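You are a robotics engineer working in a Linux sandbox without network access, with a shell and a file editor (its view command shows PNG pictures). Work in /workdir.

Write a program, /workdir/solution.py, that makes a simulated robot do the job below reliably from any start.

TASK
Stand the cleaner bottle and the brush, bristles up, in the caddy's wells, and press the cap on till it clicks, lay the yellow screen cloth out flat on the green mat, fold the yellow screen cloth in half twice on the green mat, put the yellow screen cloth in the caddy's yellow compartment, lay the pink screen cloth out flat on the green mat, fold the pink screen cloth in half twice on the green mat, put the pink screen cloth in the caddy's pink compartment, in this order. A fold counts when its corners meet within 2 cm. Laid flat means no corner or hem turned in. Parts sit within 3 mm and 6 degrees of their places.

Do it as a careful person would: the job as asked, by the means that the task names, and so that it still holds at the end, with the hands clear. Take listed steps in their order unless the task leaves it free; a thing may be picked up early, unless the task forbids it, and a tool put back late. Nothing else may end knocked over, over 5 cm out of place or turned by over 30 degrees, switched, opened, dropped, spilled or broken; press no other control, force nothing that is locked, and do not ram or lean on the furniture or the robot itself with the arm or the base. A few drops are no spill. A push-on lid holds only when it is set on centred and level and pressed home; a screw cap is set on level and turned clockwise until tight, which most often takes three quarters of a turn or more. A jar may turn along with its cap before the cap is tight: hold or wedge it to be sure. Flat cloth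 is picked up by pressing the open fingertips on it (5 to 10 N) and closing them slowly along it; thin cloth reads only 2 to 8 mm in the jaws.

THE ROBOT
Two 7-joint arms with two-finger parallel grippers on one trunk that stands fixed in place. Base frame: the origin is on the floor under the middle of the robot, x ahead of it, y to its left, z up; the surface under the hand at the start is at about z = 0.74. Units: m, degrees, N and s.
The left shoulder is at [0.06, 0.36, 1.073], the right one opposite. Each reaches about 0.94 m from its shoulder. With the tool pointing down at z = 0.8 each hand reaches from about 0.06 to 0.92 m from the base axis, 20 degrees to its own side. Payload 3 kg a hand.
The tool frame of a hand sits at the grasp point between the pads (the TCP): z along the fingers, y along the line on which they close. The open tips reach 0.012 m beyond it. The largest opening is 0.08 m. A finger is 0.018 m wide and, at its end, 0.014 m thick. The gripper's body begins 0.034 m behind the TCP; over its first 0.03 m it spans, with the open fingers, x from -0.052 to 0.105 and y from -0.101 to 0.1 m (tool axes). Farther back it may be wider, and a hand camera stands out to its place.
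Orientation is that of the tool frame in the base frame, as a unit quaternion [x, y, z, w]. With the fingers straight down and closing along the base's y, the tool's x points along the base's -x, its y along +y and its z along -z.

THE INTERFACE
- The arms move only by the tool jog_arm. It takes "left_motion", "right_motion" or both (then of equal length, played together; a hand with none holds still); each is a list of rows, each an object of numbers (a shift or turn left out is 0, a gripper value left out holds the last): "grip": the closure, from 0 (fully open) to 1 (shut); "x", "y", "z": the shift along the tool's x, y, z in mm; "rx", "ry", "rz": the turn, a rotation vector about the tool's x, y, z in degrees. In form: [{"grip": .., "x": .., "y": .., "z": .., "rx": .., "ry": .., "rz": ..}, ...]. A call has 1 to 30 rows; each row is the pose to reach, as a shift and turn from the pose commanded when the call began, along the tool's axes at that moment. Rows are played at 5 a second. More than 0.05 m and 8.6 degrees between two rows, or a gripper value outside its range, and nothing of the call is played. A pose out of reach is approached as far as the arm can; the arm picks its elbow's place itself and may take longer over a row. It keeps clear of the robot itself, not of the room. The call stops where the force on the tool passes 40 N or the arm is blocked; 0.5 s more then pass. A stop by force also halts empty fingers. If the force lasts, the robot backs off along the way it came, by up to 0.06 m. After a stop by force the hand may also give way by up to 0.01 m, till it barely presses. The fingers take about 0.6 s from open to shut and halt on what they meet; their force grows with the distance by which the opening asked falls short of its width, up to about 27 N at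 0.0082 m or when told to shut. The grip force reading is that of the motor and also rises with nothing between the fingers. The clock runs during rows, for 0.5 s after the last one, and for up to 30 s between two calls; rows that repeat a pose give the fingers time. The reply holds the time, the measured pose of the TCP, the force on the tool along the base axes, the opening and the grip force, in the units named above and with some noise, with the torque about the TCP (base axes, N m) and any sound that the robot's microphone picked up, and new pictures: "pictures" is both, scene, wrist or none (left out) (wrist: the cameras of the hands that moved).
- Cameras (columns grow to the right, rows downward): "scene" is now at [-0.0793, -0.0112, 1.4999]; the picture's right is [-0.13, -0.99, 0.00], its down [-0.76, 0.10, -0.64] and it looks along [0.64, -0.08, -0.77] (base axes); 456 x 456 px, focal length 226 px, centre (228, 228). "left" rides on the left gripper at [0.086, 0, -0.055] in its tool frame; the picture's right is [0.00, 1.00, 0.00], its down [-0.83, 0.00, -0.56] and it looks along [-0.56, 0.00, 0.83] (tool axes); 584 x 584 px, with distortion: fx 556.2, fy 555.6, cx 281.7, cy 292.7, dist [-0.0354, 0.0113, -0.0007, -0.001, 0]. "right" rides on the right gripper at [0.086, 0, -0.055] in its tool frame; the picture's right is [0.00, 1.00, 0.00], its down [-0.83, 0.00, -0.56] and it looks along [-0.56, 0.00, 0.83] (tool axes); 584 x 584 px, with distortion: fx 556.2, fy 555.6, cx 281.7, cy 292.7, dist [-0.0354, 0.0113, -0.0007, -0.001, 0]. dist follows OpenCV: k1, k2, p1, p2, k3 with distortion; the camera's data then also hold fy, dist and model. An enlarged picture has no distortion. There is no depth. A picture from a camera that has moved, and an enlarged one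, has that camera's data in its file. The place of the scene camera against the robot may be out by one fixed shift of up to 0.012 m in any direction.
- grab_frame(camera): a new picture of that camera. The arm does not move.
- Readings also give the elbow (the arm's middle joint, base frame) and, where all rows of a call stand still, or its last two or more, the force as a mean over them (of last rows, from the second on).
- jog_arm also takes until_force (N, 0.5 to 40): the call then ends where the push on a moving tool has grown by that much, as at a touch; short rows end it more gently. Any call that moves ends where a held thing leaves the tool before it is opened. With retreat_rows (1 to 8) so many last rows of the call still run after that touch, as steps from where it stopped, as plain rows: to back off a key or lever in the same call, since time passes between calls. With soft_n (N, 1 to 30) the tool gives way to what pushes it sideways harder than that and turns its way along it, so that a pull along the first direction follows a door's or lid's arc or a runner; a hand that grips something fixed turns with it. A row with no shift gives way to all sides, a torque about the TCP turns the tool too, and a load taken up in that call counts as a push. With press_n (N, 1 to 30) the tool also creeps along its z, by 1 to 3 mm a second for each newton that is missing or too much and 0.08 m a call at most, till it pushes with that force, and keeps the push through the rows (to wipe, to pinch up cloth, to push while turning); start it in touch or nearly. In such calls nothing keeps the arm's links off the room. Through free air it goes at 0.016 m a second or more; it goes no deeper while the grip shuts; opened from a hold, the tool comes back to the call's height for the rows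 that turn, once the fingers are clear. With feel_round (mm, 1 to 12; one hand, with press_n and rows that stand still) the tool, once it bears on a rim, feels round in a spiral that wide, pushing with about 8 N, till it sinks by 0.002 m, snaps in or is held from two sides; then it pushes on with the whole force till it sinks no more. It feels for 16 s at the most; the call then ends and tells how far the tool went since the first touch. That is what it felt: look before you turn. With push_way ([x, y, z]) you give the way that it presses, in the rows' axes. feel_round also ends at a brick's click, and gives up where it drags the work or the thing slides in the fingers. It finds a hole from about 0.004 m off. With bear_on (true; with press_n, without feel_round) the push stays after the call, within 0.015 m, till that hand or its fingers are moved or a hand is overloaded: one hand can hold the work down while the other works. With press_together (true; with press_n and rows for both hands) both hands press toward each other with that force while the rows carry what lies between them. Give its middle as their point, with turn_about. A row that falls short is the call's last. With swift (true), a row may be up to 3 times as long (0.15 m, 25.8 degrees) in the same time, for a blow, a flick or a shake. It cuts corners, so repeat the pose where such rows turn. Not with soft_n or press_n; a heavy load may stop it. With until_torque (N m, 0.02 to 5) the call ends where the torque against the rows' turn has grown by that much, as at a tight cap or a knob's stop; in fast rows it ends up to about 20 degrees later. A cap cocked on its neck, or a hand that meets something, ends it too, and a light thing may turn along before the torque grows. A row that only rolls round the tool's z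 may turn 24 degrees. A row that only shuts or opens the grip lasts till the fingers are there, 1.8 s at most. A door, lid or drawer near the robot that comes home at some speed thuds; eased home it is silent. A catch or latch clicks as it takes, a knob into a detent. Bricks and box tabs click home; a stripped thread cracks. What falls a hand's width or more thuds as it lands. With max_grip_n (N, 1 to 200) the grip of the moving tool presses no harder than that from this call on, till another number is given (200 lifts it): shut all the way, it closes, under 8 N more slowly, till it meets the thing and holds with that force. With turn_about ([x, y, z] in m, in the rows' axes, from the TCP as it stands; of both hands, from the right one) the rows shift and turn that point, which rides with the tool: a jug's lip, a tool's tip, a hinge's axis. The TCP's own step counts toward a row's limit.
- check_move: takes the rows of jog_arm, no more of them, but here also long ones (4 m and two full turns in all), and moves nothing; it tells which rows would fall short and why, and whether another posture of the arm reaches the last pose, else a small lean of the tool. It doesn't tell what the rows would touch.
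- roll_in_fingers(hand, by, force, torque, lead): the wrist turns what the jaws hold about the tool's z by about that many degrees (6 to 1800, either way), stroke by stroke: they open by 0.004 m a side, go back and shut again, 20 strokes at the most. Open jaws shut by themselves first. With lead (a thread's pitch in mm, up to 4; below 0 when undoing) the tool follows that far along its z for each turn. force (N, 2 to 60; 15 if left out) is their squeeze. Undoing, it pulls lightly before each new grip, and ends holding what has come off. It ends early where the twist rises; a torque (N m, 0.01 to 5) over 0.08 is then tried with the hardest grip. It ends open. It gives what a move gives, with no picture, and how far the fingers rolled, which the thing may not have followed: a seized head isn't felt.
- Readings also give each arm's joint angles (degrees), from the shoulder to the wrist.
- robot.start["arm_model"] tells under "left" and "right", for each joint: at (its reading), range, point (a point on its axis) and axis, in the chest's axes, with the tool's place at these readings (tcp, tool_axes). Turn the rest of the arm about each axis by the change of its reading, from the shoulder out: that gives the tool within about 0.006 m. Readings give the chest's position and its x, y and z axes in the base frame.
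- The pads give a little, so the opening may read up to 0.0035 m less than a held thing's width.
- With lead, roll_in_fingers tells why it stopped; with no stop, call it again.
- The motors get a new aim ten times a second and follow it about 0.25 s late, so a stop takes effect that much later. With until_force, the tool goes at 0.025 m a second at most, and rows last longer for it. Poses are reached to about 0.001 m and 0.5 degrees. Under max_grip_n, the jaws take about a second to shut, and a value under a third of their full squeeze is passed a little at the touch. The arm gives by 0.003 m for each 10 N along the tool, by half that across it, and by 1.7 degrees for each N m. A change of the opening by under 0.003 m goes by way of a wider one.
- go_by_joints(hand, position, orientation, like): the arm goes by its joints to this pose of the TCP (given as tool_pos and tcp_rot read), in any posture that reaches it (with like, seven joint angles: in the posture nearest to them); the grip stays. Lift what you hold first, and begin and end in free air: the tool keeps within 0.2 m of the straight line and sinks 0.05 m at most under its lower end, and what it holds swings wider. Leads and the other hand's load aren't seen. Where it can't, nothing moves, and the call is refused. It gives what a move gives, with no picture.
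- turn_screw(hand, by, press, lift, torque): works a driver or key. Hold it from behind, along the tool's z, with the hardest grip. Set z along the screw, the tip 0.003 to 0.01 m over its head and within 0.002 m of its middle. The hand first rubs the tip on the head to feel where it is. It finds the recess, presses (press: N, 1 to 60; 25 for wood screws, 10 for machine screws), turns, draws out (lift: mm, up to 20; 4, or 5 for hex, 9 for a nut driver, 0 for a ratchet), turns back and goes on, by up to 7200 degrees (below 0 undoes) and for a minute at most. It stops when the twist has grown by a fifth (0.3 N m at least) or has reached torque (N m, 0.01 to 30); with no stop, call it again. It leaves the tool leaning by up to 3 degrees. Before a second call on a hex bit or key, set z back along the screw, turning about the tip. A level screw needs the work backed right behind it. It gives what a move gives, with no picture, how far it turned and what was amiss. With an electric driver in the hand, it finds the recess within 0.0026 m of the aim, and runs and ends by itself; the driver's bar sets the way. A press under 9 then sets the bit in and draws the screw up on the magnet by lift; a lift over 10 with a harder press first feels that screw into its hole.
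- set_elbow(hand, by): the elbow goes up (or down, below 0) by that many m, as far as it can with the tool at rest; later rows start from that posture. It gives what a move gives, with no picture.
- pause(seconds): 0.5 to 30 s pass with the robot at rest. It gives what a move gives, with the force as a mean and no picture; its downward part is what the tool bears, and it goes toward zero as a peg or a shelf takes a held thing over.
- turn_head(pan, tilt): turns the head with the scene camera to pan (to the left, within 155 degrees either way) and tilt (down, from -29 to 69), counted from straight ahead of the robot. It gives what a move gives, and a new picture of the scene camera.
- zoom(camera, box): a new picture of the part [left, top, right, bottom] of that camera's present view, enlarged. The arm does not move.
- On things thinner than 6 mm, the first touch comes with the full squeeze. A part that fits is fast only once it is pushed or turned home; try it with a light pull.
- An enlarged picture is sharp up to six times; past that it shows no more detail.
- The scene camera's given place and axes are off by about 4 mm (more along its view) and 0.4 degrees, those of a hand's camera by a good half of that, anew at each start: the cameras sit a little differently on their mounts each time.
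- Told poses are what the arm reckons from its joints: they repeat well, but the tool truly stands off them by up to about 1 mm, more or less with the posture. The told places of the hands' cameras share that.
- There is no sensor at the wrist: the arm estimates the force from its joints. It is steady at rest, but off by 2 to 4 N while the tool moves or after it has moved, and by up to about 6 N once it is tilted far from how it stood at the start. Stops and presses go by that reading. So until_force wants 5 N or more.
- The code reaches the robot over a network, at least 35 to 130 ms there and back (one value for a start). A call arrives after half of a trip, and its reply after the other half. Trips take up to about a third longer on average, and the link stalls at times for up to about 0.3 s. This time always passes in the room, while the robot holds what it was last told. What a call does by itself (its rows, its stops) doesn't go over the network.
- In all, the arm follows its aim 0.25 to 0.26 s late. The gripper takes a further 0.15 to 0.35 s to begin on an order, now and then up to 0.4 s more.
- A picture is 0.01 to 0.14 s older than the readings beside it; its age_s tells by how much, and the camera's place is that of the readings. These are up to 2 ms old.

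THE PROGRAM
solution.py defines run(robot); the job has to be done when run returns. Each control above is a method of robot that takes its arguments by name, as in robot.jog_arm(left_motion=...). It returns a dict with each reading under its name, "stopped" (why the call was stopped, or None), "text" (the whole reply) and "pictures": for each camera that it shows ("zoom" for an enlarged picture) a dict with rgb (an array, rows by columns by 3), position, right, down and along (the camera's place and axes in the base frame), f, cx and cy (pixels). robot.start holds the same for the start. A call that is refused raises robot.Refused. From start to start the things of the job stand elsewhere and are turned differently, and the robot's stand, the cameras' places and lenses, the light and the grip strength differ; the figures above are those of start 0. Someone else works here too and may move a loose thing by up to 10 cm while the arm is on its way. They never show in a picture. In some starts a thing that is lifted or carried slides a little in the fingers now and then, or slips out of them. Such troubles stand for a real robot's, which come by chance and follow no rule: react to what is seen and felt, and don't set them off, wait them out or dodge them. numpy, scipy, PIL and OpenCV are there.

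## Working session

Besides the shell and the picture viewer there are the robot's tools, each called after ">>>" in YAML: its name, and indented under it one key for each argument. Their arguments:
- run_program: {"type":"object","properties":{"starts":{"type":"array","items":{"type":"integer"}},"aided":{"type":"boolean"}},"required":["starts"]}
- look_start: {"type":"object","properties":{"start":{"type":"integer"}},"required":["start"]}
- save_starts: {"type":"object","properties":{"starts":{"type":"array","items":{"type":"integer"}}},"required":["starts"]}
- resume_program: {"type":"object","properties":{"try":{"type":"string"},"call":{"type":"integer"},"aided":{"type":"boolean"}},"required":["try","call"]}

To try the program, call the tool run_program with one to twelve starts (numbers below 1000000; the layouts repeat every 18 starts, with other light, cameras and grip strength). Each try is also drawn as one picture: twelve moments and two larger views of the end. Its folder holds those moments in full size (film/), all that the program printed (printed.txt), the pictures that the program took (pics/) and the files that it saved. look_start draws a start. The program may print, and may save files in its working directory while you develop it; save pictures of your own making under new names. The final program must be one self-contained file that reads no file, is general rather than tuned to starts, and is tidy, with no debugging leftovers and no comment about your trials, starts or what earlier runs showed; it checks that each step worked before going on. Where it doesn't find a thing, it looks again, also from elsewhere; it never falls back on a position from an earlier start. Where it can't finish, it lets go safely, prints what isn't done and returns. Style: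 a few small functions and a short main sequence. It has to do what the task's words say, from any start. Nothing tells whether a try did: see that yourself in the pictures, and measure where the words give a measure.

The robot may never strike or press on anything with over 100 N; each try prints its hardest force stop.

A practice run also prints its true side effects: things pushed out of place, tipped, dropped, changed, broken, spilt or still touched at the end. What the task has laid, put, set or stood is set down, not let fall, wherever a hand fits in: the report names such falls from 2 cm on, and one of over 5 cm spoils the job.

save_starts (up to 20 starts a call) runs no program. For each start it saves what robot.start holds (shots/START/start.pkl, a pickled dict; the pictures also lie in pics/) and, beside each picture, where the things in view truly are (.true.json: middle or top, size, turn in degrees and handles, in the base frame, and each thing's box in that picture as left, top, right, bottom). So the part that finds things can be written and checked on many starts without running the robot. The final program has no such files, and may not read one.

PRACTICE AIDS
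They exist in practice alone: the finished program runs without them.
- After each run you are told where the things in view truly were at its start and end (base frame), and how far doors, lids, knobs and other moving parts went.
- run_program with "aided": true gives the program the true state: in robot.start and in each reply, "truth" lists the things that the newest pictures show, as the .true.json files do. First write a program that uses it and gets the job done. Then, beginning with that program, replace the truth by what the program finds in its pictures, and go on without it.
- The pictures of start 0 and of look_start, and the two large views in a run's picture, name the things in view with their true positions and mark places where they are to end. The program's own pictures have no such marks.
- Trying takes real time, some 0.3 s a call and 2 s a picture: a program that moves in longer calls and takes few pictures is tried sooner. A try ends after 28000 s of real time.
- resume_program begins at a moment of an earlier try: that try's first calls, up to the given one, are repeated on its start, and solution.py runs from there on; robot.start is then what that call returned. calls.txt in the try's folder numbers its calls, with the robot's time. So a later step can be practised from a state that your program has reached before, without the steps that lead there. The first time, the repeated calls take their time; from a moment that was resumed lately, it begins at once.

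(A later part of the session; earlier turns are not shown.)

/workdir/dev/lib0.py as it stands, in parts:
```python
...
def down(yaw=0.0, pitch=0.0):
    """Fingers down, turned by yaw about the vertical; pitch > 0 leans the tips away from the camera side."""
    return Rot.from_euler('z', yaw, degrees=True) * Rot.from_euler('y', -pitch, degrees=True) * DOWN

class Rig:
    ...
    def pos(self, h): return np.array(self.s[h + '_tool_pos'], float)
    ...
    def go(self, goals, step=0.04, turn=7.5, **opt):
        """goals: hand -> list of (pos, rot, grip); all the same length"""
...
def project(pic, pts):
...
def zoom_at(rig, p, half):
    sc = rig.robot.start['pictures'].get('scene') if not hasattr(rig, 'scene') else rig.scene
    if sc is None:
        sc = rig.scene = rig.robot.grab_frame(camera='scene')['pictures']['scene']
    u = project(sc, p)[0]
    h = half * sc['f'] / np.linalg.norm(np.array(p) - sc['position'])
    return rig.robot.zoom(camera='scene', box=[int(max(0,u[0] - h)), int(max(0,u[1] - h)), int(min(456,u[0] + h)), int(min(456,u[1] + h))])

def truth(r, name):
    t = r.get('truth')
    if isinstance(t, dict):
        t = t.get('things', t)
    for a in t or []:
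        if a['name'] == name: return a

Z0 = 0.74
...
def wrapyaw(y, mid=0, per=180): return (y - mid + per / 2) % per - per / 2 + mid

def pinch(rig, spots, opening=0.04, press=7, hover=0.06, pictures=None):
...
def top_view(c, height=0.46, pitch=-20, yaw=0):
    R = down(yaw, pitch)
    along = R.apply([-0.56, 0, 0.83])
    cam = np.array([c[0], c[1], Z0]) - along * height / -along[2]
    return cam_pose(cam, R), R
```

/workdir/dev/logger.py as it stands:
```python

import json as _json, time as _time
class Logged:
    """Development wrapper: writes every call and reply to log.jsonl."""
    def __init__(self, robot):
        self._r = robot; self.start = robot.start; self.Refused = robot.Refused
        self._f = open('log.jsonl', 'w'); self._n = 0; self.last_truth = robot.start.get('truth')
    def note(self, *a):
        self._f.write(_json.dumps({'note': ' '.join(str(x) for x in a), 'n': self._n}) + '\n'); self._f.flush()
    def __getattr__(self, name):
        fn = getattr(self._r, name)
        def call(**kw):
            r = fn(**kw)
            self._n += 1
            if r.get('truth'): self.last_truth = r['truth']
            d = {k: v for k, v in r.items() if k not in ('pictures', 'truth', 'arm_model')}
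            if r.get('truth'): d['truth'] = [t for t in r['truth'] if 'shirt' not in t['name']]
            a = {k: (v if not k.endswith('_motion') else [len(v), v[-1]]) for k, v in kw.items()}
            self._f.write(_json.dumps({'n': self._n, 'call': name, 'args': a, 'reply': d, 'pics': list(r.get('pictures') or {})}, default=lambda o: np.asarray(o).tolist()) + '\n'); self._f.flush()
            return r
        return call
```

>>> run_program:
  starts: [4]

```text
start 4: the program ran to its end; ended at 4 s after 7 calls; force stops 0; side effects: none; picture: runs/004_start4/film.png
truly, at the start (base frame, m): cleaning caddy middle [0.638, -0.298, 0.758], turned -96.0 degrees; screen cleaner bottle middle [0.588, -0.292, 0.803], turned -96.0 degrees; dusting brush middle [0.694, -0.244, 0.791], turned -96.0 degrees; bottle cap middle [0.501, -0.217, 0.76], turned 84.0 degrees; yellow screen cloth middle [0.489, 0.308, 0.758], its own corners [[0.429, 0.238, 0.741], [0.477, 0.314, 0.741], [0.534, 0.408, 0.741], [0.571, 0.335, 0.753]], 21% lying open; green mat top [0.607, -0.125, 0.74], turned -90.0 degrees; caddy's yellow compartment top [0.545, -0.26, 0.744], turned -96.0 degrees; pink screen cloth middle [0.725, 0.304, 0.761], its own corners [[0.634, 0.255, 0.741], [0.67, 0.363, 0.742], [0.682, 0.403, 0.769], [0.799, 0.228, 0.767]], 27% lying open; caddy's pink compartment top [0.737, -0.282, 0.744], turned -96.0 degrees
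truly, at the end (base frame, m): cleaning caddy middle [0.638, -0.298, 0.758], turned -96.0 degrees; screen cleaner bottle middle [0.588, -0.292, 0.803], turned -96.0 degrees; dusting brush middle [0.694, -0.244, 0.791], turned -96.0 degrees; bottle cap middle [0.501, -0.217, 0.76], turned 84.0 degrees; yellow screen cloth middle [0.489, 0.308, 0.758], its own corners [[0.429, 0.238, 0.741], [0.477, 0.314, 0.741], [0.534, 0.408, 0.741], [0.571, 0.335, 0.753]], 21% lying open; green mat top [0.607, -0.125, 0.74], turned -90.0 degrees; caddy's yellow compartment top [0.545, -0.26, 0.744], turned -96.0 degrees; pink screen cloth middle [0.725, 0.304, 0.761], its own corners [[0.634, 0.255, 0.741], [0.67, 0.363, 0.742], [0.682, 0.403, 0.769], [0.799, 0.228, 0.767]], 27% lying open; orange t-shirt middle [0.57, -0.597, 0.793], its own corners (two of the hem, then the upper outer ends) [[0.691, -0.576, 0.795], [0.687, -0.641, 0.79], [0.6, -0.668, 0.791], [0.605, -0.525, 0.793]], the middle of its top edge [0.696, -0.597, 0.789], 28% lying open; folded orange t-shirt middle [0.58, -0.603, 0.771], turned -89.0 degrees; folded orange t-shirt middle [0.588, -0.598, 0.75], turned -91.0 degrees
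time: 3.3
left_tool_pos: [0.4997, 0.2497, 0.9005]
left_tcp_rot: [0.708, 0.706, 0.002, 0.001]
left_ft_force: [-0.7, -0.8, 0.4]
left_wrist_torque: [0.11, -0.17, 0.12]
left_width: 0.0399
left_finger_force: 0.1
left_joint angles: [9.1, 1.2, 5.0, 146.3, -0.5, 32.3, -75.6]
left_elbow: [0.1471, 0.339, 1.387]
right_tool_pos: [0.5002, -0.2503, 0.8997]
right_tcp_rot: [0.708, -0.706, -0.001, 0.0]
right_ft_force: [0.7, 0.6, 1.2]
right_wrist_torque: [-0.09, 0.19, 0.1]
right_width: 0.0399
right_finger_force: 0.1
right_joint angles: [14.2, 1.5, -0.3, 146.2, 0.1, 32.4, -76.3]
right_elbow: [0.148, -0.3377, 1.3869]
left joints allow a turn about the tool's z of: [130.0, -190.0]
right joints allow a turn about the tool's z of: [190.0, -130.0]
chest position: [-0.0001, -0.0001, 1.0728]
chest axes: [[1.0, 0.0, -0.0001], [0.0, 1.0, 0.0], [0.0001, 0.0, 1.0]]
head pan, tilt: [-7.8, 46.4]
a -> every row is in reach ['stopped', 'every row is in reach', 'pictures']
pitch15 -> every row is in reach 
yaw45 -> every row is in reach 
yaw0 -> every row is in reach 
reach -> left hand would fall short: row 10, 11, 12, 13 (row 10: the arm is stretched; short by 0.022 m and 0.0 degrees; no clear posture reaches the last pose from here) 
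near -> left hand would fall short: row 11, 12, 13, 14, 15, 16 (row 11: the arm would meet the robot's body; short by 0.004 m and 0.0 degrees; no clear posture reaches the last pose from here)
```

```bash
cd /workdir; python3 - <<'EOF'
import json
L={}
for i in range(18):
    t=json.load(open(f'shots/{i}/pics/000_scene.true.json'))['things']
    L[i]=[a for a in t if a['name']=='cleaning caddy'][0]['centre'][:2]
open('dev/logger.py','a').write(f'''
def layout(robot):
    L = {L}
    c = [a for a in robot.start['truth'] if a['name'] == 'cleaning caddy'][0]['centre'][:2]
    return min(L, key=lambda i: abs(L[i][0] - c[0]) + abs(L[i][1] - c[1]))
''')
EOF
cd dev; cat > e4.py <<'EOF'
def run(robot):
    robot = Logged(robot)
    rig = Rig(robot)
    lay = layout(robot)
    if lay == 4:
        N = 'yellow screen cloth'
        y = truth(robot.start, N); mat = np.array(truth(robot.start, 'green mat')['top'])
        mx, my = mat[:2]
        c = np.array(y['centre'])
        k = np.array(y['own_corners'][2]); d = (c - k)[:2]; d /= np.linalg.norm(d)
        p = k[:2] + 0.025 * d
        yaw = wrapyaw(np.degrees(np.arctan2(d[1], d[0])))
        rig.go({'left': [([*p, 0.9], down(yaw), 0.5)], 'right': [([0.42, -0.4, 1.1], down(), 0.5)]})
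        print(rig.s['left_joint angles'])
        pinch(rig, {'left': (p, yaw)})
        print(rig.s['left_joint angles'])
        rig.go({'left': [([*p, 0.85], None, None), ([p[0] - 0.02, p[1] - 0.1, 1.13], down(yaw), None), ([mx - 0.11, my + 0.04, 1.16], down(90), None)]}, step=0.035)
        print(rig.s['left_joint angles'])
        return
    cases = {1: [(-90, 0, 90, 0, 0, 0), (-90, 15, 90, 15, 0, 0), (-45, 0, 45, 0, 0, 0), (0, 0, 0, 0, 0, 0)],
             2: [(-90, 0, 90, 0, 0.1, 0), (-90, 0, 90, 0, 0.2, 0), (-90, 0, 90, 0, 0, 0.1), (-90, 0, 90, 0, 0, 0.3)],
             3: [(-135, 0, 135, 0, 0, 0), (45, 0, -45, 0, 0, 0), (-90, 0, 0, 0, 0, 0), (-45, 0, 135, 0, 0.1, 0)]}[lay]
    for yl, pl, yr, pr, dx, dz in cases:
        G = lambda y: {'left': [([0.5 + dx / 2, y, 0.93 + dz], down(yl, pl), 0.5)], 'right': [([0.5 - dx / 2, -y, 0.93], down(yr, pr), 0.5)]}
        rig.go(G(0.2))
        r = rig.go(G(0.02), step=0.015)
        print((yl, pl, yr, pr, dx, dz), rig.pos('left'), rig.pos('right'), r['time'], r['text'].split('head pan')[1][20:200])
        rig.go(G(0.2))
EOF
cat lib0.py logger.py e4.py > ../solution.py
```

```text
(no output)
```

>>> run_program:
  starts: [4,1,2,3]
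  aided: true

```text
start 4: the program ran to its end; ended at 16 s after 4 calls; force stops 0; side effects: kit yellow is still touched; picture: runs/005_start4/film.png
truly, at the start (base frame, m): cleaning caddy middle [0.638, -0.298, 0.758], turned -96.0 degrees; screen cleaner bottle middle [0.588, -0.292, 0.803], turned -96.0 degrees; dusting brush middle [0.694, -0.244, 0.791], turned -96.0 degrees; bottle cap middle [0.501, -0.217, 0.76], turned 84.0 degrees; yellow screen cloth middle [0.489, 0.308, 0.758], its own corners [[0.429, 0.238, 0.741], [0.477, 0.314, 0.741], [0.534, 0.408, 0.741], [0.571, 0.335, 0.753]], 21% lying open; green mat top [0.607, -0.125, 0.74], turned -90.0 degrees; caddy's yellow compartment top [0.545, -0.26, 0.744], turned -96.0 degrees; pink screen cloth middle [0.725, 0.304, 0.761], its own corners [[0.634, 0.255, 0.741], [0.67, 0.363, 0.742], [0.682, 0.403, 0.769], [0.799, 0.228, 0.767]], 27% lying open; caddy's pink compartment top [0.737, -0.282, 0.744], turned -96.0 degrees
truly, at the end (base frame, m): cleaning caddy middle [0.638, -0.298, 0.758], turned -96.0 degrees; screen cleaner bottle middle [0.588, -0.292, 0.803], turned -96.0 degrees; dusting brush middle [0.694, -0.244, 0.791], turned -96.0 degrees; bottle cap middle [0.501, -0.217, 0.76], turned 84.0 degrees; yellow screen cloth middle [0.502, -0.122, 0.987], its own corners [[0.59, -0.173, 0.82], [0.452, -0.081, 0.933], [0.484, -0.071, 1.142], [0.499, -0.063, 0.904]], 18% lying open; green mat top [0.607, -0.125, 0.74], turned -90.0 degrees; caddy's yellow compartment top [0.545, -0.26, 0.744], turned -96.0 degrees; pink screen cloth middle [0.725, 0.304, 0.761], its own corners [[0.634, 0.255, 0.741], [0.67, 0.363, 0.742], [0.682, 0.403, 0.769],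 [0.799, 0.228, 0.767]], 27% lying open; caddy's pink compartment top [0.737, -0.282, 0.744], turned -96.0 degrees; orange t-shirt middle [0.57, -0.597, 0.793], its own corners (two of the hem, then the upper outer ends) [[0.691, -0.576, 0.795], [0.687, -0.641, 0.79], [0.6, -0.668, 0.791], [0.605, -0.525, 0.793]], the middle of its top edge [0.696, -0.597, 0.789], 28% lying open; folded orange t-shirt middle [0.58, -0.603, 0.771], turned -89.0 degrees; folded orange t-shirt middle [0.588, -0.598, 0.75], turned -91.0 degrees
[0.9, 2.8, -4.1, 144.3, 0.6, 32.9, 62.2]
pinch t=8.7 left pos=[0.5253, 0.3841, 0.7594] F=[-0.9, -1.1, 9.4] w=0.0033 ff=12.1 None
[-0.2, 25.7, -2.0, 141.3, 4.5, 12.9, 59.2]
[105.1, 58.9, -100.3, 86.1, 58.7, 101.3, 103.1]

start 1: the program ran to its end; ended at 30 s after 12 calls; force stops 2, the hardest at 68 N; side effects: none; picture: runs/005_start1/film.png
truly, at the start (base frame, m): cleaning caddy middle [0.597, -0.235, 0.758], turned -82.0 degrees; screen cleaner bottle middle [0.547, -0.242, 0.803], turned -82.0 degrees; dusting brush middle [0.638, -0.168, 0.791], turned -82.0 degrees; bottle cap middle [0.444, -0.191, 0.76], turned 98.0 degrees; yellow screen cloth middle [0.438, 0.358, 0.758], its own corners [[0.378, 0.289, 0.741], [0.427, 0.364, 0.741], [0.484, 0.458, 0.741], [0.521, 0.385, 0.753]], 21% lying open; green mat top [0.557, -0.075, 0.74], turned -90.0 degrees; caddy's yellow compartment top [0.497, -0.222, 0.744], turned -82.0 degrees; pink screen cloth middle [0.72, 0.359, 0.76], its own corners [[0.653, 0.307, 0.777], [0.654, 0.413, 0.741], [0.693, 0.491, 0.765], [0.781, 0.287, 0.759]], 30% lying open; caddy's pink compartment top [0.689, -0.194, 0.744], turned -82.0 degrees; orange t-shirt middle [0.521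, -0.546, 0.793], its own corners (two of the hem, then the upper outer ends) [[0.641, -0.526, 0.795], [0.637, -0.591, 0.79], [0.55, -0.617, 0.791], [0.555, -0.475, 0.793]], the middle of its top edge [0.646, -0.547, 0.789], 28% lying open
truly, at the end (base frame, m): cleaning caddy middle [0.597, -0.235, 0.758], turned -82.0 degrees; screen cleaner bottle middle [0.547, -0.242, 0.803], turned -82.0 degrees; dusting brush middle [0.638, -0.168, 0.791], turned -82.0 degrees; bottle cap middle [0.444, -0.191, 0.76], turned 98.0 degrees; yellow screen cloth middle [0.438, 0.358, 0.758], its own corners [[0.378, 0.289, 0.741], [0.427, 0.364, 0.741], [0.484, 0.458, 0.741], [0.521, 0.385, 0.753]], 21% lying open; green mat top [0.557, -0.075, 0.74], turned -90.0 degrees; caddy's yellow compartment top [0.497, -0.222, 0.744], turned -82.0 degrees; pink screen cloth middle [0.72, 0.359, 0.76], its own corners [[0.653, 0.307, 0.777], [0.654, 0.413, 0.741], [0.693, 0.491, 0.765], [0.781, 0.287, 0.759]], 30% lying open; caddy's pink compartment top [0.689, -0.194, 0.744], turned -82.0 degrees; orange t-shirt middle [0.521, -0.546, 0.793], its own corners (two of the hem, then the upper outer ends) [[0.641, -0.526, 0.795], [0.637, -0.591, 0.79], [0.55, -0.617, 0.791], [0.555, -0.475, 0.793]], the middle of its top edge [0.646, -0.547, 0.789], 28% lying open; folded orange t-shirt middle [0.53, -0.553, 0.771], turned -89.0 degrees; folded orange t-shirt middle [0.539, -0.548, 0.75], turned -91.0 degrees
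stopped: stopped in row 12 (left hand): the arm was blocked (arm near the other arm); the commanded pose is now the measured one
(-90, 0, 90, 0, 0, 0) [0.5006 0.0603 0.9292] [ 0.5009 -0.0591  0.9288] 7.7 
stops so far: 1
stopped in row 12 (left hand): the arm was blocked (arm near the other arm); the commanded pose is now the measured one
(-90, 15, 90, 15, 0, 0) [0.5059 0.0384 0.9286] [ 0.5043 -0.0326  0.9288] 14.4 
stops so far: 1
stopped: stopped in row 11 (left hand): the force on the tool passed its limit at 68 N (the readings are from after the stop) (hand on the other arm); the commanded pose is now the measured one
(-45, 0, 45, 0, 0, 0) [0.5036 0.0769 0.9256] [ 0.5042 -0.078   0.9257] 21.2 
stops so far: 2, the hardest at 68 N
stopped in row 11 (left hand): the force on the tool passed its limit at 68 N (the readings are from after the stop) (hand on the other arm); 
stopped: stopped in row 9 (left hand): the force on the tool passed its limit at 40 N (the readings are from after the stop) (hand on the other arm); the commanded pose is now the measured one
(0, 0, 0, 0, 0, 0) [0.4999 0.1032 0.9295] [ 0.4998 -0.1045  0.9304] 28.4 
stops so far: 3, the hardest at 68 N
stopped in row 9 (left hand): the force on the tool passed its limit at 40 N (the readings are from after the stop) (hand on the other arm); t

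start 2: the program ran to its end; ended at 28 s after 12 calls; force stops 0; side effects: none; picture: runs/005_start2/film.png
truly, at the start (base frame, m): cleaning caddy middle [0.675, -0.334, 0.758], turned -80.0 degrees; screen cleaner bottle middle [0.626, -0.342, 0.803], turned -80.0 degrees; dusting brush middle [0.714, -0.266, 0.791], turned -80.0 degrees; bottle cap middle [0.521, -0.295, 0.76], turned 100.0 degrees; yellow screen cloth middle [0.539, 0.258, 0.758], its own corners [[0.479, 0.188, 0.741], [0.527, 0.264, 0.741], [0.584, 0.358, 0.741], [0.621, 0.285, 0.753]], 21% lying open; green mat top [0.657, -0.175, 0.74], turned -90.0 degrees; caddy's yellow compartment top [0.575, -0.324, 0.744], turned -80.0 degrees; pink screen cloth middle [0.824, 0.206, 0.759], its own corners [[0.733, 0.167, 0.765], [0.771, 0.276, 0.741], [0.799, 0.341, 0.743], [0.884, 0.149, 0.741]], 35% lying open; caddy's pink compartment top [0.766, -0.29, 0.744], turned -80.0 degrees; orange t-shirt middle [0.62, -0.647, 0.793], its own corners (two of the hem, then the upper outer ends) [[0.741, -0.626, 0.795], [0.737, -0.691, 0.79], [0.65, -0.718, 0.791], [0.655, -0.575, 0.793]], the middle of its top edge [0.746, -0.647, 0.789], 28% lying open
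truly, at the end (base frame, m): cleaning caddy middle [0.675, -0.334, 0.758], turned -80.0 degrees; screen cleaner bottle middle [0.626, -0.342, 0.803], turned -80.0 degrees; bottle cap middle [0.521, -0.295, 0.76], turned 100.0 degrees; yellow screen cloth middle [0.539, 0.258, 0.758], its own corners [[0.479, 0.188, 0.741], [0.527, 0.264, 0.741], [0.584, 0.358, 0.741], [0.621, 0.285, 0.753]], 21% lying open; green mat top [0.657, -0.175, 0.74], turned -90.0 degrees; caddy's yellow compartment top [0.575, -0.324, 0.744], turned -80.0 degrees; pink screen cloth middle [0.824, 0.206, 0.759], its own corners [[0.733, 0.167, 0.765], [0.771, 0.276, 0.741], [0.799, 0.341, 0.743], [0.884, 0.149, 0.741]], 35% lying open
stopped: stopped in row 13 (left hand): the arm was blocked (hand on the other arm); the commanded pose is now the measured one
(-90, 0, 90, 0, 0.1, 0) [0.552  0.0387 0.9277] [ 0.451  -0.0368  0.9301] 8.7 
stops so far: 1
stopped in row 13 (left hand): the arm was blocked (hand on the other arm); the commanded pose is now the measured one
(-90, 0, 90, 0, 0.2, 0) [0.6012 0.0207 0.9308] [ 0.4007 -0.0198  0.9292] 14.4 
stops so far: 1
(-90, 0, 90, 0, 0, 0.1) [0.4997 0.0542 1.0299] [ 0.5005 -0.0476  0.9291] 20.4 
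stops so far: 1
(-90, 0, 90, 0, 0, 0.3) [0.4994 0.0194 1.229 ] [ 0.5002 -0.0207  0.9304] 26.5 
stops so far: 1

start 3: the program ran to its end; ended at 24 s after 12 calls; force stops 2, the hardest at 53 N; side effects: none; picture: runs/005_start3/film.png
truly, at the start (base frame, m): cleaning caddy middle [0.591, -0.241, 0.758], turned -90.0 degrees; screen cleaner bottle middle [0.541, -0.241, 0.803], turned -90.0 degrees; dusting brush middle [0.641, -0.181, 0.791], turned -90.0 degrees; bottle cap middle [0.446, -0.176, 0.76], turned 90.0 degrees; yellow screen cloth middle [0.489, 0.358, 0.758], its own corners [[0.429, 0.288, 0.741], [0.477, 0.364, 0.741], [0.534, 0.458, 0.741], [0.571, 0.385, 0.753]], 21% lying open; green mat top [0.607, -0.075, 0.74], turned -90.0 degrees; caddy's yellow compartment top [0.494, -0.214, 0.744], turned -90.0 degrees; pink screen cloth middle [0.725, 0.354, 0.761], its own corners [[0.634, 0.305, 0.741], [0.67, 0.413, 0.742], [0.682, 0.453, 0.769], [0.799, 0.278, 0.767]], 27% lying open; caddy's pink compartment top [0.688, -0.214, 0.744], turned -90.0 degrees; orange t-shirt middle [0.57, -0.547, 0.793], its own corners (two of the hem, then the upper outer ends) [[0.691, -0.526, 0.795], [0.687, -0.591, 0.79], [0.6, -0.618, 0.791], [0.605, -0.475, 0.793]], the middle of its top edge [0.696, -0.547, 0.789], 28% lying open; folded orange t-shirt middle [0.58, -0.553, 0.771], turned -89.0 degrees; folded orange t-shirt middle [0.588, -0.548, 0.75], turned -91.0 degrees
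truly, at the end (base frame, m): cleaning caddy middle [0.591, -0.241, 0.758], turned -90.0 degrees; screen cleaner bottle middle [0.541, -0.241, 0.803], turned -90.0 degrees; dusting brush middle [0.641, -0.181, 0.791], turned -90.0 degrees; bottle cap middle [0.446, -0.176, 0.76], turned 90.0 degrees; yellow screen cloth middle [0.489, 0.358, 0.758], its own corners [[0.429, 0.288, 0.741], [0.477, 0.364, 0.741], [0.534, 0.458, 0.741], [0.571, 0.385, 0.753]], 21% lying open; green mat top [0.607, -0.075, 0.74], turned -90.0 degrees; caddy's yellow compartment top [0.494, -0.214, 0.744], turned -90.0 degrees; pink screen cloth middle [0.725, 0.354, 0.761], its own corners [[0.634, 0.305, 0.741], [0.67, 0.413, 0.742], [0.682, 0.453, 0.769], [0.799, 0.278, 0.767]], 27% lying open
stopped: stopped in row 12 (right hand): the force on the tool passed its limit at 53 N (the readings are from after the stop) (hand on the other arm); the commanded pose is now the measured one
(-135, 0, 135, 0, 0, 0) [0.5072 0.0766 0.9271] [ 0.5056 -0.077   0.9264] 8.6 
stops so far: 1, the hardest at 53 N
stopped in row 12 (right hand): the force on the tool passed its limit at 53 N (the readings are from after the stop) (hand on the other arm);
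stopped: stopped in row 9 (left hand): the force on the tool passed its limit at 50 N (the readings are from after the stop) (hand on the other arm); the commanded pose is now the measured one
(45, 0, -45, 0, 0, 0) [0.506  0.1059 0.9288] [ 0.5052 -0.1064  0.9264] 18.4 
stops so far: 2, the hardest at 53 N
stopped in row 9 (left hand): the force on the tool passed its limit at 50 N (the readings are from after the stop) (hand on the other arm); t
(-90, 0, 0, 0, 0, 0) [0.5013 0.1233 0.9317] [ 0.5009 -0.1193  0.9292] 21.0 
stops so far: 2, the hardest at 53 N
(-45, 0, 135, 0, 0.1, 0) [0.499  0.1215 0.9315] [ 0.4956 -0.1178  0.9286] 23.2 
stops so far: 2, the hardest at 53 N
```

```bash
cd /workdir
python3 - <<'EOF'
import pickle, json, numpy as np, cv2, sys
sys.path.insert(0,'dev')
from lib0 import project
for i in range(18):
    s=pickle.load(open(f'shots/{i}/start.pkl','rb'))
    t=json.load(open(f'shots/{i}/pics/000_scene.true.json'))['things']
    T={a['name']:a for a in t}
    m=np.array(T['green mat']['top'])
    out=[]
    for cam in ('scene','left'):
        p=s['pictures'][cam]; im=p['rgb'].astype(float)+2
        def col(P,r=2):
            u=project(p,np.array(P))[0].round().astype(int)
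            if not (r<=u[0]<im.shape[1]-r and r<=u[1]<im.shape[0]-r): return '      -      '
            c=np.median(im[u[1]-r:u[1]+r+1,u[0]-r:u[0]+r+1].reshape(-1,3),0)
            return f'{np.log(c[0]/c[1]):5.2f},{np.log(c[2]/c[1]):5.2f},{c[1]:3.0f}'
        out.append(' | '.join([col(m+[0.05,0.25,0]),col(m+[0.3,0.25,0]),col(np.array(T['yellow screen cloth']['centre'])+[0.02,0,0.01]),col(np.array(T['pink screen cloth']['centre'])+[0,0,0.01])]))
    print(i,' || '.join(out))
EOF
```

```text
0 -0.68,-0.23, 77 | -0.09, 0.02,112 |  0.11,-0.84,104 | -0.03, 0.04,112 || -0.53,-0.26, 83 |  0.06,-0.07,121 |  0.21,-0.67,104 |  0.59, 0.33, 26
1 -0.58,-0.26, 91 |  0.01,-0.07,147 |  0.14,-0.80,151 |  0.45, 0.12, 93 || -0.54,-0.25,117 |  0.02,-0.06,166 |       -       |  0.47, 0.16, 95
2 -0.60,-0.21, 80 |  0.01,-0.02,137 |  0.14,-0.69,130 |  0.18, 0.08, 94 || -0.50,-0.26, 86 |  0.08,-0.08,138 |  0.24,-0.58, 80 |  0.48, 0.09,107
3 -0.60,-0.20, 71 |  0.01,-0.01,118 |  0.16,-0.86,118 |  0.43, 0.16, 90 || -0.51,-0.20,110 |  0.03,-0.02,149 |  0.19,-0.78,152 |  0.44, 0.15,115
4 -0.63,-0.15, 77 |  0.00, 0.03,129 |  0.15,-0.77,115 |  0.48, 0.23, 93 || -0.53,-0.16, 95 |  0.02, 0.04,128 |       -       |  0.51, 0.23, 77
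5 -0.51,-0.30, 82 |  0.01,-0.03,149 |  0.22,-1.10,135 |  0.08,-0.09,110 || -0.56,-0.25, 89 |  0.06,-0.07,147 |  0.18,-0.79,148 |  0.04,-0.02, 48
6 -0.56,-0.28, 95 |  0.04,-0.07,155 |  0.18,-0.83,140 |  0.55, 0.17, 93 || -0.57,-0.24,108 |  0.02,-0.04,174 |  0.16,-0.92,141 |  0.51, 0.20,129
7 -0.56,-0.23, 91 |  0.04,-0.02,165 |  0.17,-0.71,158 |  0.50, 0.17,115 ||       -       |  0.03,-0.04,156 |       -       |  0.47, 0.12, 82
8 -0.55,-0.23, 83 |  0.03,-0.02,147 |  0.18,-1.01,137 |  0.51, 0.17,105 || -0.54,-0.22, 98 |  0.02,-0.02,167 |  0.15,-0.73,157 |  0.43, 0.16,124
9 -0.58,-0.28, 66 |  0.05,-0.08,105 |  0.19,-0.76,101 |  0.49, 0.16, 88 || -0.55,-0.17, 92 |  0.03,-0.01,135 |       -       |  0.53, 0.20, 84
10 -0.60,-0.22, 71 |  0.02,-0.03,126 |  0.14,-0.70,125 |  0.34, 0.16,107 || -0.54,-0.23, 94 |  0.03,-0.04,146 |  0.15,-0.62,145 |  0.59, 0.21, 59
11 -0.66,-0.18, 68 | -0.03, 0.04,108 |  0.14,-0.70,103 |  0.45, 0.20, 82 ||       -       | -0.04, 0.02,112 |       -       |  0.51, 0.25, 52
12 -0.65,-0.23, 84 | -0.01,-0.02,143 |  0.14,-0.81,130 |  0.49, 0.19, 94 || -0.57,-0.23,120 | -0.01,-0.03,175 |  0.11,-0.56,163 |  0.42, 0.16,135
13 -0.57,-0.25, 69 |  0.03,-0.07,117 |  0.17,-0.87,122 |  0.50, 0.14, 79 || -0.53,-0.27,100 |  0.07,-0.08,148 |  0.17,-0.69,157 |  0.48, 0.09,116
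14 -0.60,-0.22, 95 | -0.01,-0.03,147 |  0.12,-0.90,152 |  0.57, 0.24, 63 || -0.60,-0.17,107 | -0.02,-0.01,152 |       -       |  0.33, 0.14,130
15 -0.55,-0.25,109 |  0.05,-0.05,178 |  0.17,-0.85,168 |  0.25, 0.06,141 || -0.50,-0.21,156 |  0.02,-0.04,239 |  0.13,-0.54,178 |  0.25, 0.07,178
16 -0.55,-0.29, 76 |  0.10,-0.08,127 |  0.22,-1.09,137 |  0.54, 0.10, 93 || -0.51,-0.23,103 |  0.05,-0.05,155 |  0.17,-0.75,157 |  0.46, 0.12,113
17 -0.60,-0.25, 78 |  0.02,-0.06,132 |  0.14,-0.67,125 |  0.46, 0.17, 82 || -0.53,-0.24, 75 |  0.05,-0.06,127 |       -       |  0.53, 0.21, 84
```

```bash
cd /workdir/dev && cat > vis0.py <<'EOF'

RES = 0.001
def ortho(pic, box, z=Z0, res=RES):
    """Top view of box (x0, x1, y0, y1) at height z; rows run along x, columns along y."""
    xs, ys = np.arange(box[0], box[1], res), np.arange(box[2], box[3], res)
    X, Y = np.meshgrid(xs[::8].tolist() + [xs[::8][-1] + 8 * res], ys[::8].tolist() + [ys[::8][-1] + 8 * res], indexing='ij')
    uv = project(pic, np.c_[X.ravel(), Y.ravel(), np.full(X.size, z)]).reshape(*X.shape, 2).astype(np.float32) - 0.5
    uv = cv2.warpAffine(uv, np.array([[1 / 8, 0, 0], [0, 1 / 8, 0]]), (len(ys), len(xs)), flags=cv2.INTER_LINEAR | cv2.WARP_INVERSE_MAP, borderMode=cv2.BORDER_REPLICATE)
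    return cv2.remap(pic['rgb'], uv, None, cv2.INTER_LINEAR)

def colour_mask(rgb, name):
    f = cv2.GaussianBlur(rgb.astype(np.float32), (0, 0), 1.0) + 1
    r, g, b = f[..., 0], f[..., 1], f[..., 2]
    rg, rb, bg = (r - g) / (r + g), (r - b) / (r + b), (b - g) / (b + g)
    if name == 'yellow':
        m = (rg > -0.06) & (rb > 0.16) & (bg < -0.11) & (r > 25)
    else:
        m = (rg > 0.09) & (bg > -0.04) & (r > 25)
    return m.astype(np.uint8)

def outline(mask, box, res=RES):
    mask = cv2.morphologyEx(mask, cv2.MORPH_CLOSE, np.ones((3, 3), np.uint8))
    cs, _ = cv2.findContours(mask, cv2.RETR_EXTERNAL, cv2.CHAIN_APPROX_NONE)
    if not cs: return None
    c = max(cs, key=cv2.contourArea)[:, 0, ::-1] * res + [box[0], box[2]]
    if cv2.contourArea(c.astype(np.float32), True) < 0: c = c[::-1]
    from scipy.ndimage import gaussian_filter1d
    c = gaussian_filter1d(c, 1.5, axis=0, mode='wrap')
    s = np.r_[0, np.cumsum(np.linalg.norm(np.diff(np.r_[c, c[:1]], axis=0), axis=1))]
    t = np.arange(0, s[-1], 0.002)
    return np.c_[np.interp(t, s, np.r_[c[:, 0], c[0, 0]]), np.interp(t, s, np.r_[c[:, 1], c[0, 1]])]

def unit(v): return v / (np.linalg.norm(v, axis=-1, keepdims=True) + 1e-12)
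def cross(a, b): return a[..., 0] * b[..., 1] - a[..., 1] * b[..., 0]

def tips(c):
    n = len(c)
    def turn(k):
        a, b = c - np.roll(c, k, 0), np.roll(c, -k, 0) - c
        return np.degrees(np.arctan2(cross(a, b), (a * b).sum(1)))
    t = (turn(4) + turn(8) + turn(12)) / 3
    out = []
    for i in range(n):
        if t[i] > 28 and t[i] >= t[np.arange(i - 7, i + 8) % n].max():
            runs, dirs = [], []
            for s in (-1, 1):
                k = 8
                while k < 160:
                    seg = c[(i + s * np.arange(3, k + 5)) % n]
                    if np.abs(cross(unit(seg[-1] - seg[0]), seg - seg[0])).max() > 0.0025 + 0.00004 * k: break
                    k += 4
                runs.append(k * 0.002)
                dirs.append(unit(c[(i + s * min(k, 25)) % n] - c[(i + s * 2) % n]))
            ang = np.degrees(np.arccos(np.clip(dirs[0] @ dirs[1], -1, 1)))
            score = np.exp(-((ang - 90) / 20) ** 2) * min(1, min(runs) / 0.08) ** 0.7 * min(1, turn(3)[i] / 60)
            out.append(dict(p=c[i], d=unit(dirs[0] + dirs[1]), ang=ang, runs=runs, score=score, i=i))
    return out
EOF
cat > e5.py <<'EOF'

def head(d): return np.degrees(np.arctan2(d[1], d[0]))
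SIDE = {'left': 1, 'right': -1}
def hand_yaw(h, yaw): return wrapyaw(yaw, -80 * SIDE[h])
def reach(h, p): return np.hypot(p[0] - 0.06, p[1] - 0.36 * SIDE[h])

def look(rig, c, name, box, tag, hands=('left', 'right')):
    g = {}
    for h in hands:
        p, R = top_view([c[0], c[1] + 0.0 * SIDE[h]], 0.44, -8, -90 * SIDE[h])
        g[h] = [(p, R, 0)]
    r = rig.go(g, step=0.048, turn=8.4, pictures='wrist')
    ims = [ortho(r['pictures'][h], box) for h in hands]
    ms = [colour_mask(im, name) for im in ims]
    seen = [(im.max(2) > 0) & ~((im.astype(int).max(2) - im.min(2) < 14) & (im.max(2) < 75)) for im in ims]
    m = (np.any(ms, 0) & np.all([m | ~s for m, s in zip(ms, seen)], 0)).astype(np.uint8)
    o = outline(m, box)
    T = tips(o)
    K = truth(r, name + ' screen cloth')
    rig.robot.note(tag, K['own_corners'], K['lies_open'])
    px = lambda p: (int((p[1] - box[2]) / RES), int((p[0] - box[0]) / RES))
    im = np.ascontiguousarray(np.where(seen[0][..., None], ims[0], ims[-1])[..., ::-1])
    for q in o[::2]: cv2.circle(im, px(q), 0, (255, 255, 255), -1)
    for k in K['own_corners']: cv2.circle(im, px(k), 6, (0, 0, 255), 2)
    for t in T:
        cv2.line(im, px(t['p']), px(t['p'] + 0.02 * t['d']), (255, 0, 0), 2)
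        cv2.putText(im, f"{t['ang']:.0f}/{t['score']:.2f}", px(t['p']), 0, 0.5, (255, 255, 255), 1)
    cv2.putText(im, f"open {K['lies_open']} area {cv2.contourArea(o.astype(np.float32)):.4f}", (5, 40), 0, 0.6, (255, 255, 255), 1)
    return o, T, im

def run(robot):
    robot = Logged(robot)
    rig = Rig(robot)
    lay = layout(robot)
    name = 'yellow'
    N = name + ' screen cloth'
    y = truth(robot.start, N); mx, my = truth(robot.start, 'green mat')['top'][:2]
    c = np.array(y['centre'])
    k = np.array(y['own_corners'][2]); d = unit((c - k)[:2])
    p = k[:2] + 0.025 * d
    yaw = hand_yaw('left', head(d))
    rig.go({'left': [([*p, 0.9], down(yaw), 0.5)], 'right': [([0.45, -0.3, 1.1], down(60), 0.5)]}, step=0.048, turn=8.4)
    pinch(rig, {'left': (p, yaw)})
    X = mx - 0.10
    yw = [-90, -10, -170, -50][lay % 4]
    rig.go({'left': [([*p, 0.85], None, None), ([p[0] - 0.02, p[1] - 0.1, 1.13], down(yaw), None), ([X, my + 0.02, 1.16], down(yw), None)]}, step=0.035)
    path = [([X, my + 0.06, 1.12], None, None), ([X, my + 0.16, 1.02], None, None), ([X, my + 0.28, 0.86], None, None), ([X, my + 0.37, 0.78], None, None), ([X, my + 0.42, 0.76], None, None)]
    rig.go({'left': path + [(None, None, 0.6)] * 3 + [([X, my + 0.43, 0.84], None, None)]}, step=0.03)
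    box = (mx - 0.3, mx + 0.25, my - 0.05, my + 0.5)
    cen = [X, my + 0.24]
    Y = my + 0.19
    for it in range(4):
        o, T, im = look(rig, cen, name, box, f'look{it}')
        best = None
        for a in T:
            for b in T:
                D = a['p'] - b['p']; L = np.linalg.norm(D)
                if D[1] < 0.15 or L < 0.22 or reach('left', a['p']) > 0.8 or reach('right', b['p']) > 0.8: continue
                s = (a['score'] + 0.15) * (b['score'] + 0.15) * (0.15 + np.exp(-((L - 0.28) / 0.03) ** 2))
                if best is None or s > best[0]: best = (s, a, b)
        if best:
            for t in best[1:]: cv2.circle(im, (int((t['p'][1] - box[2]) / RES), int((t['p'][0] - box[0]) / RES)), 14, (255, 255, 0), 2)
        cv2.imwrite(f'o{it}.png', im[::-1, ::-1] if False else im)
        if best is None or it == 3: break
        _, a, b = best
        spots = {h: (t['p'] + 0.022 * t['d'], hand_yaw(h, head(t['d']))) for h, t in (('left', a), ('right', b))}
        r = pinch(rig, spots)
        sep = np.linalg.norm(spots['left'][0] - spots['right'][0])
        def both(x, z, half, yaw=90): 
            return {h: [([x, Y + SIDE[h] * half, z], down(-yaw * SIDE[h]), None)] for h in SIDE}
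        g = {h: [(rig.pos(h) + [0, 0, 0.1], None, None)] + both(mx + 0.07, 1.07, sep / 2 - 0.01)[h] for h in SIDE}
        r = rig.go(g)
        r = rig.go(both(mx + 0.07, 1.07, 0.21), step=0.005, until_force=5)
        half = (rig.pos('left') - rig.pos('right'))[1] / 2
        print('sep', round(sep, 3), '->', round(2 * half, 3), r['left_width'], r['right_width'], r['left_ft_force'], r['right_ft_force'])
        zoom_at(rig, [mx + 0.07, Y, 0.95], 0.27)
        half -= 0.006
        g = {h: [] for h in SIDE}
        for x, z in [(0.05, 1.03), (-0.01, 0.95), (-0.09, 0.85), (-0.16, 0.78), (-0.21, 0.757)]:
            for h, v in both(mx + x, z, half, 90 if z > 0.9 else 45).items(): g[h] += v
        for h in SIDE: g[h] += [(None, None, 0.6)] * 3 + [([mx - 0.22, Y + SIDE[h] * (half + 0.01), 0.84], None, None)]
        rig.go(g, step=0.03)
        cen = [mx - 0.07, Y]
EOF
sed -i 's/^    for h in spots: print(.pinch., brief(r, h), r\[.stopped.\])/    rig.robot.note("pinch", [brief(r, h) for h in spots])/; s/print(.stopped:., r\[.stopped.\])/print("stopped:", r["stopped"][:90]) if "as was asked" not in r["stopped"] else None/' lib0.py; cat lib0.py logger.py vis0.py e5.py > ../solution.py
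```

```text
(no output)
```

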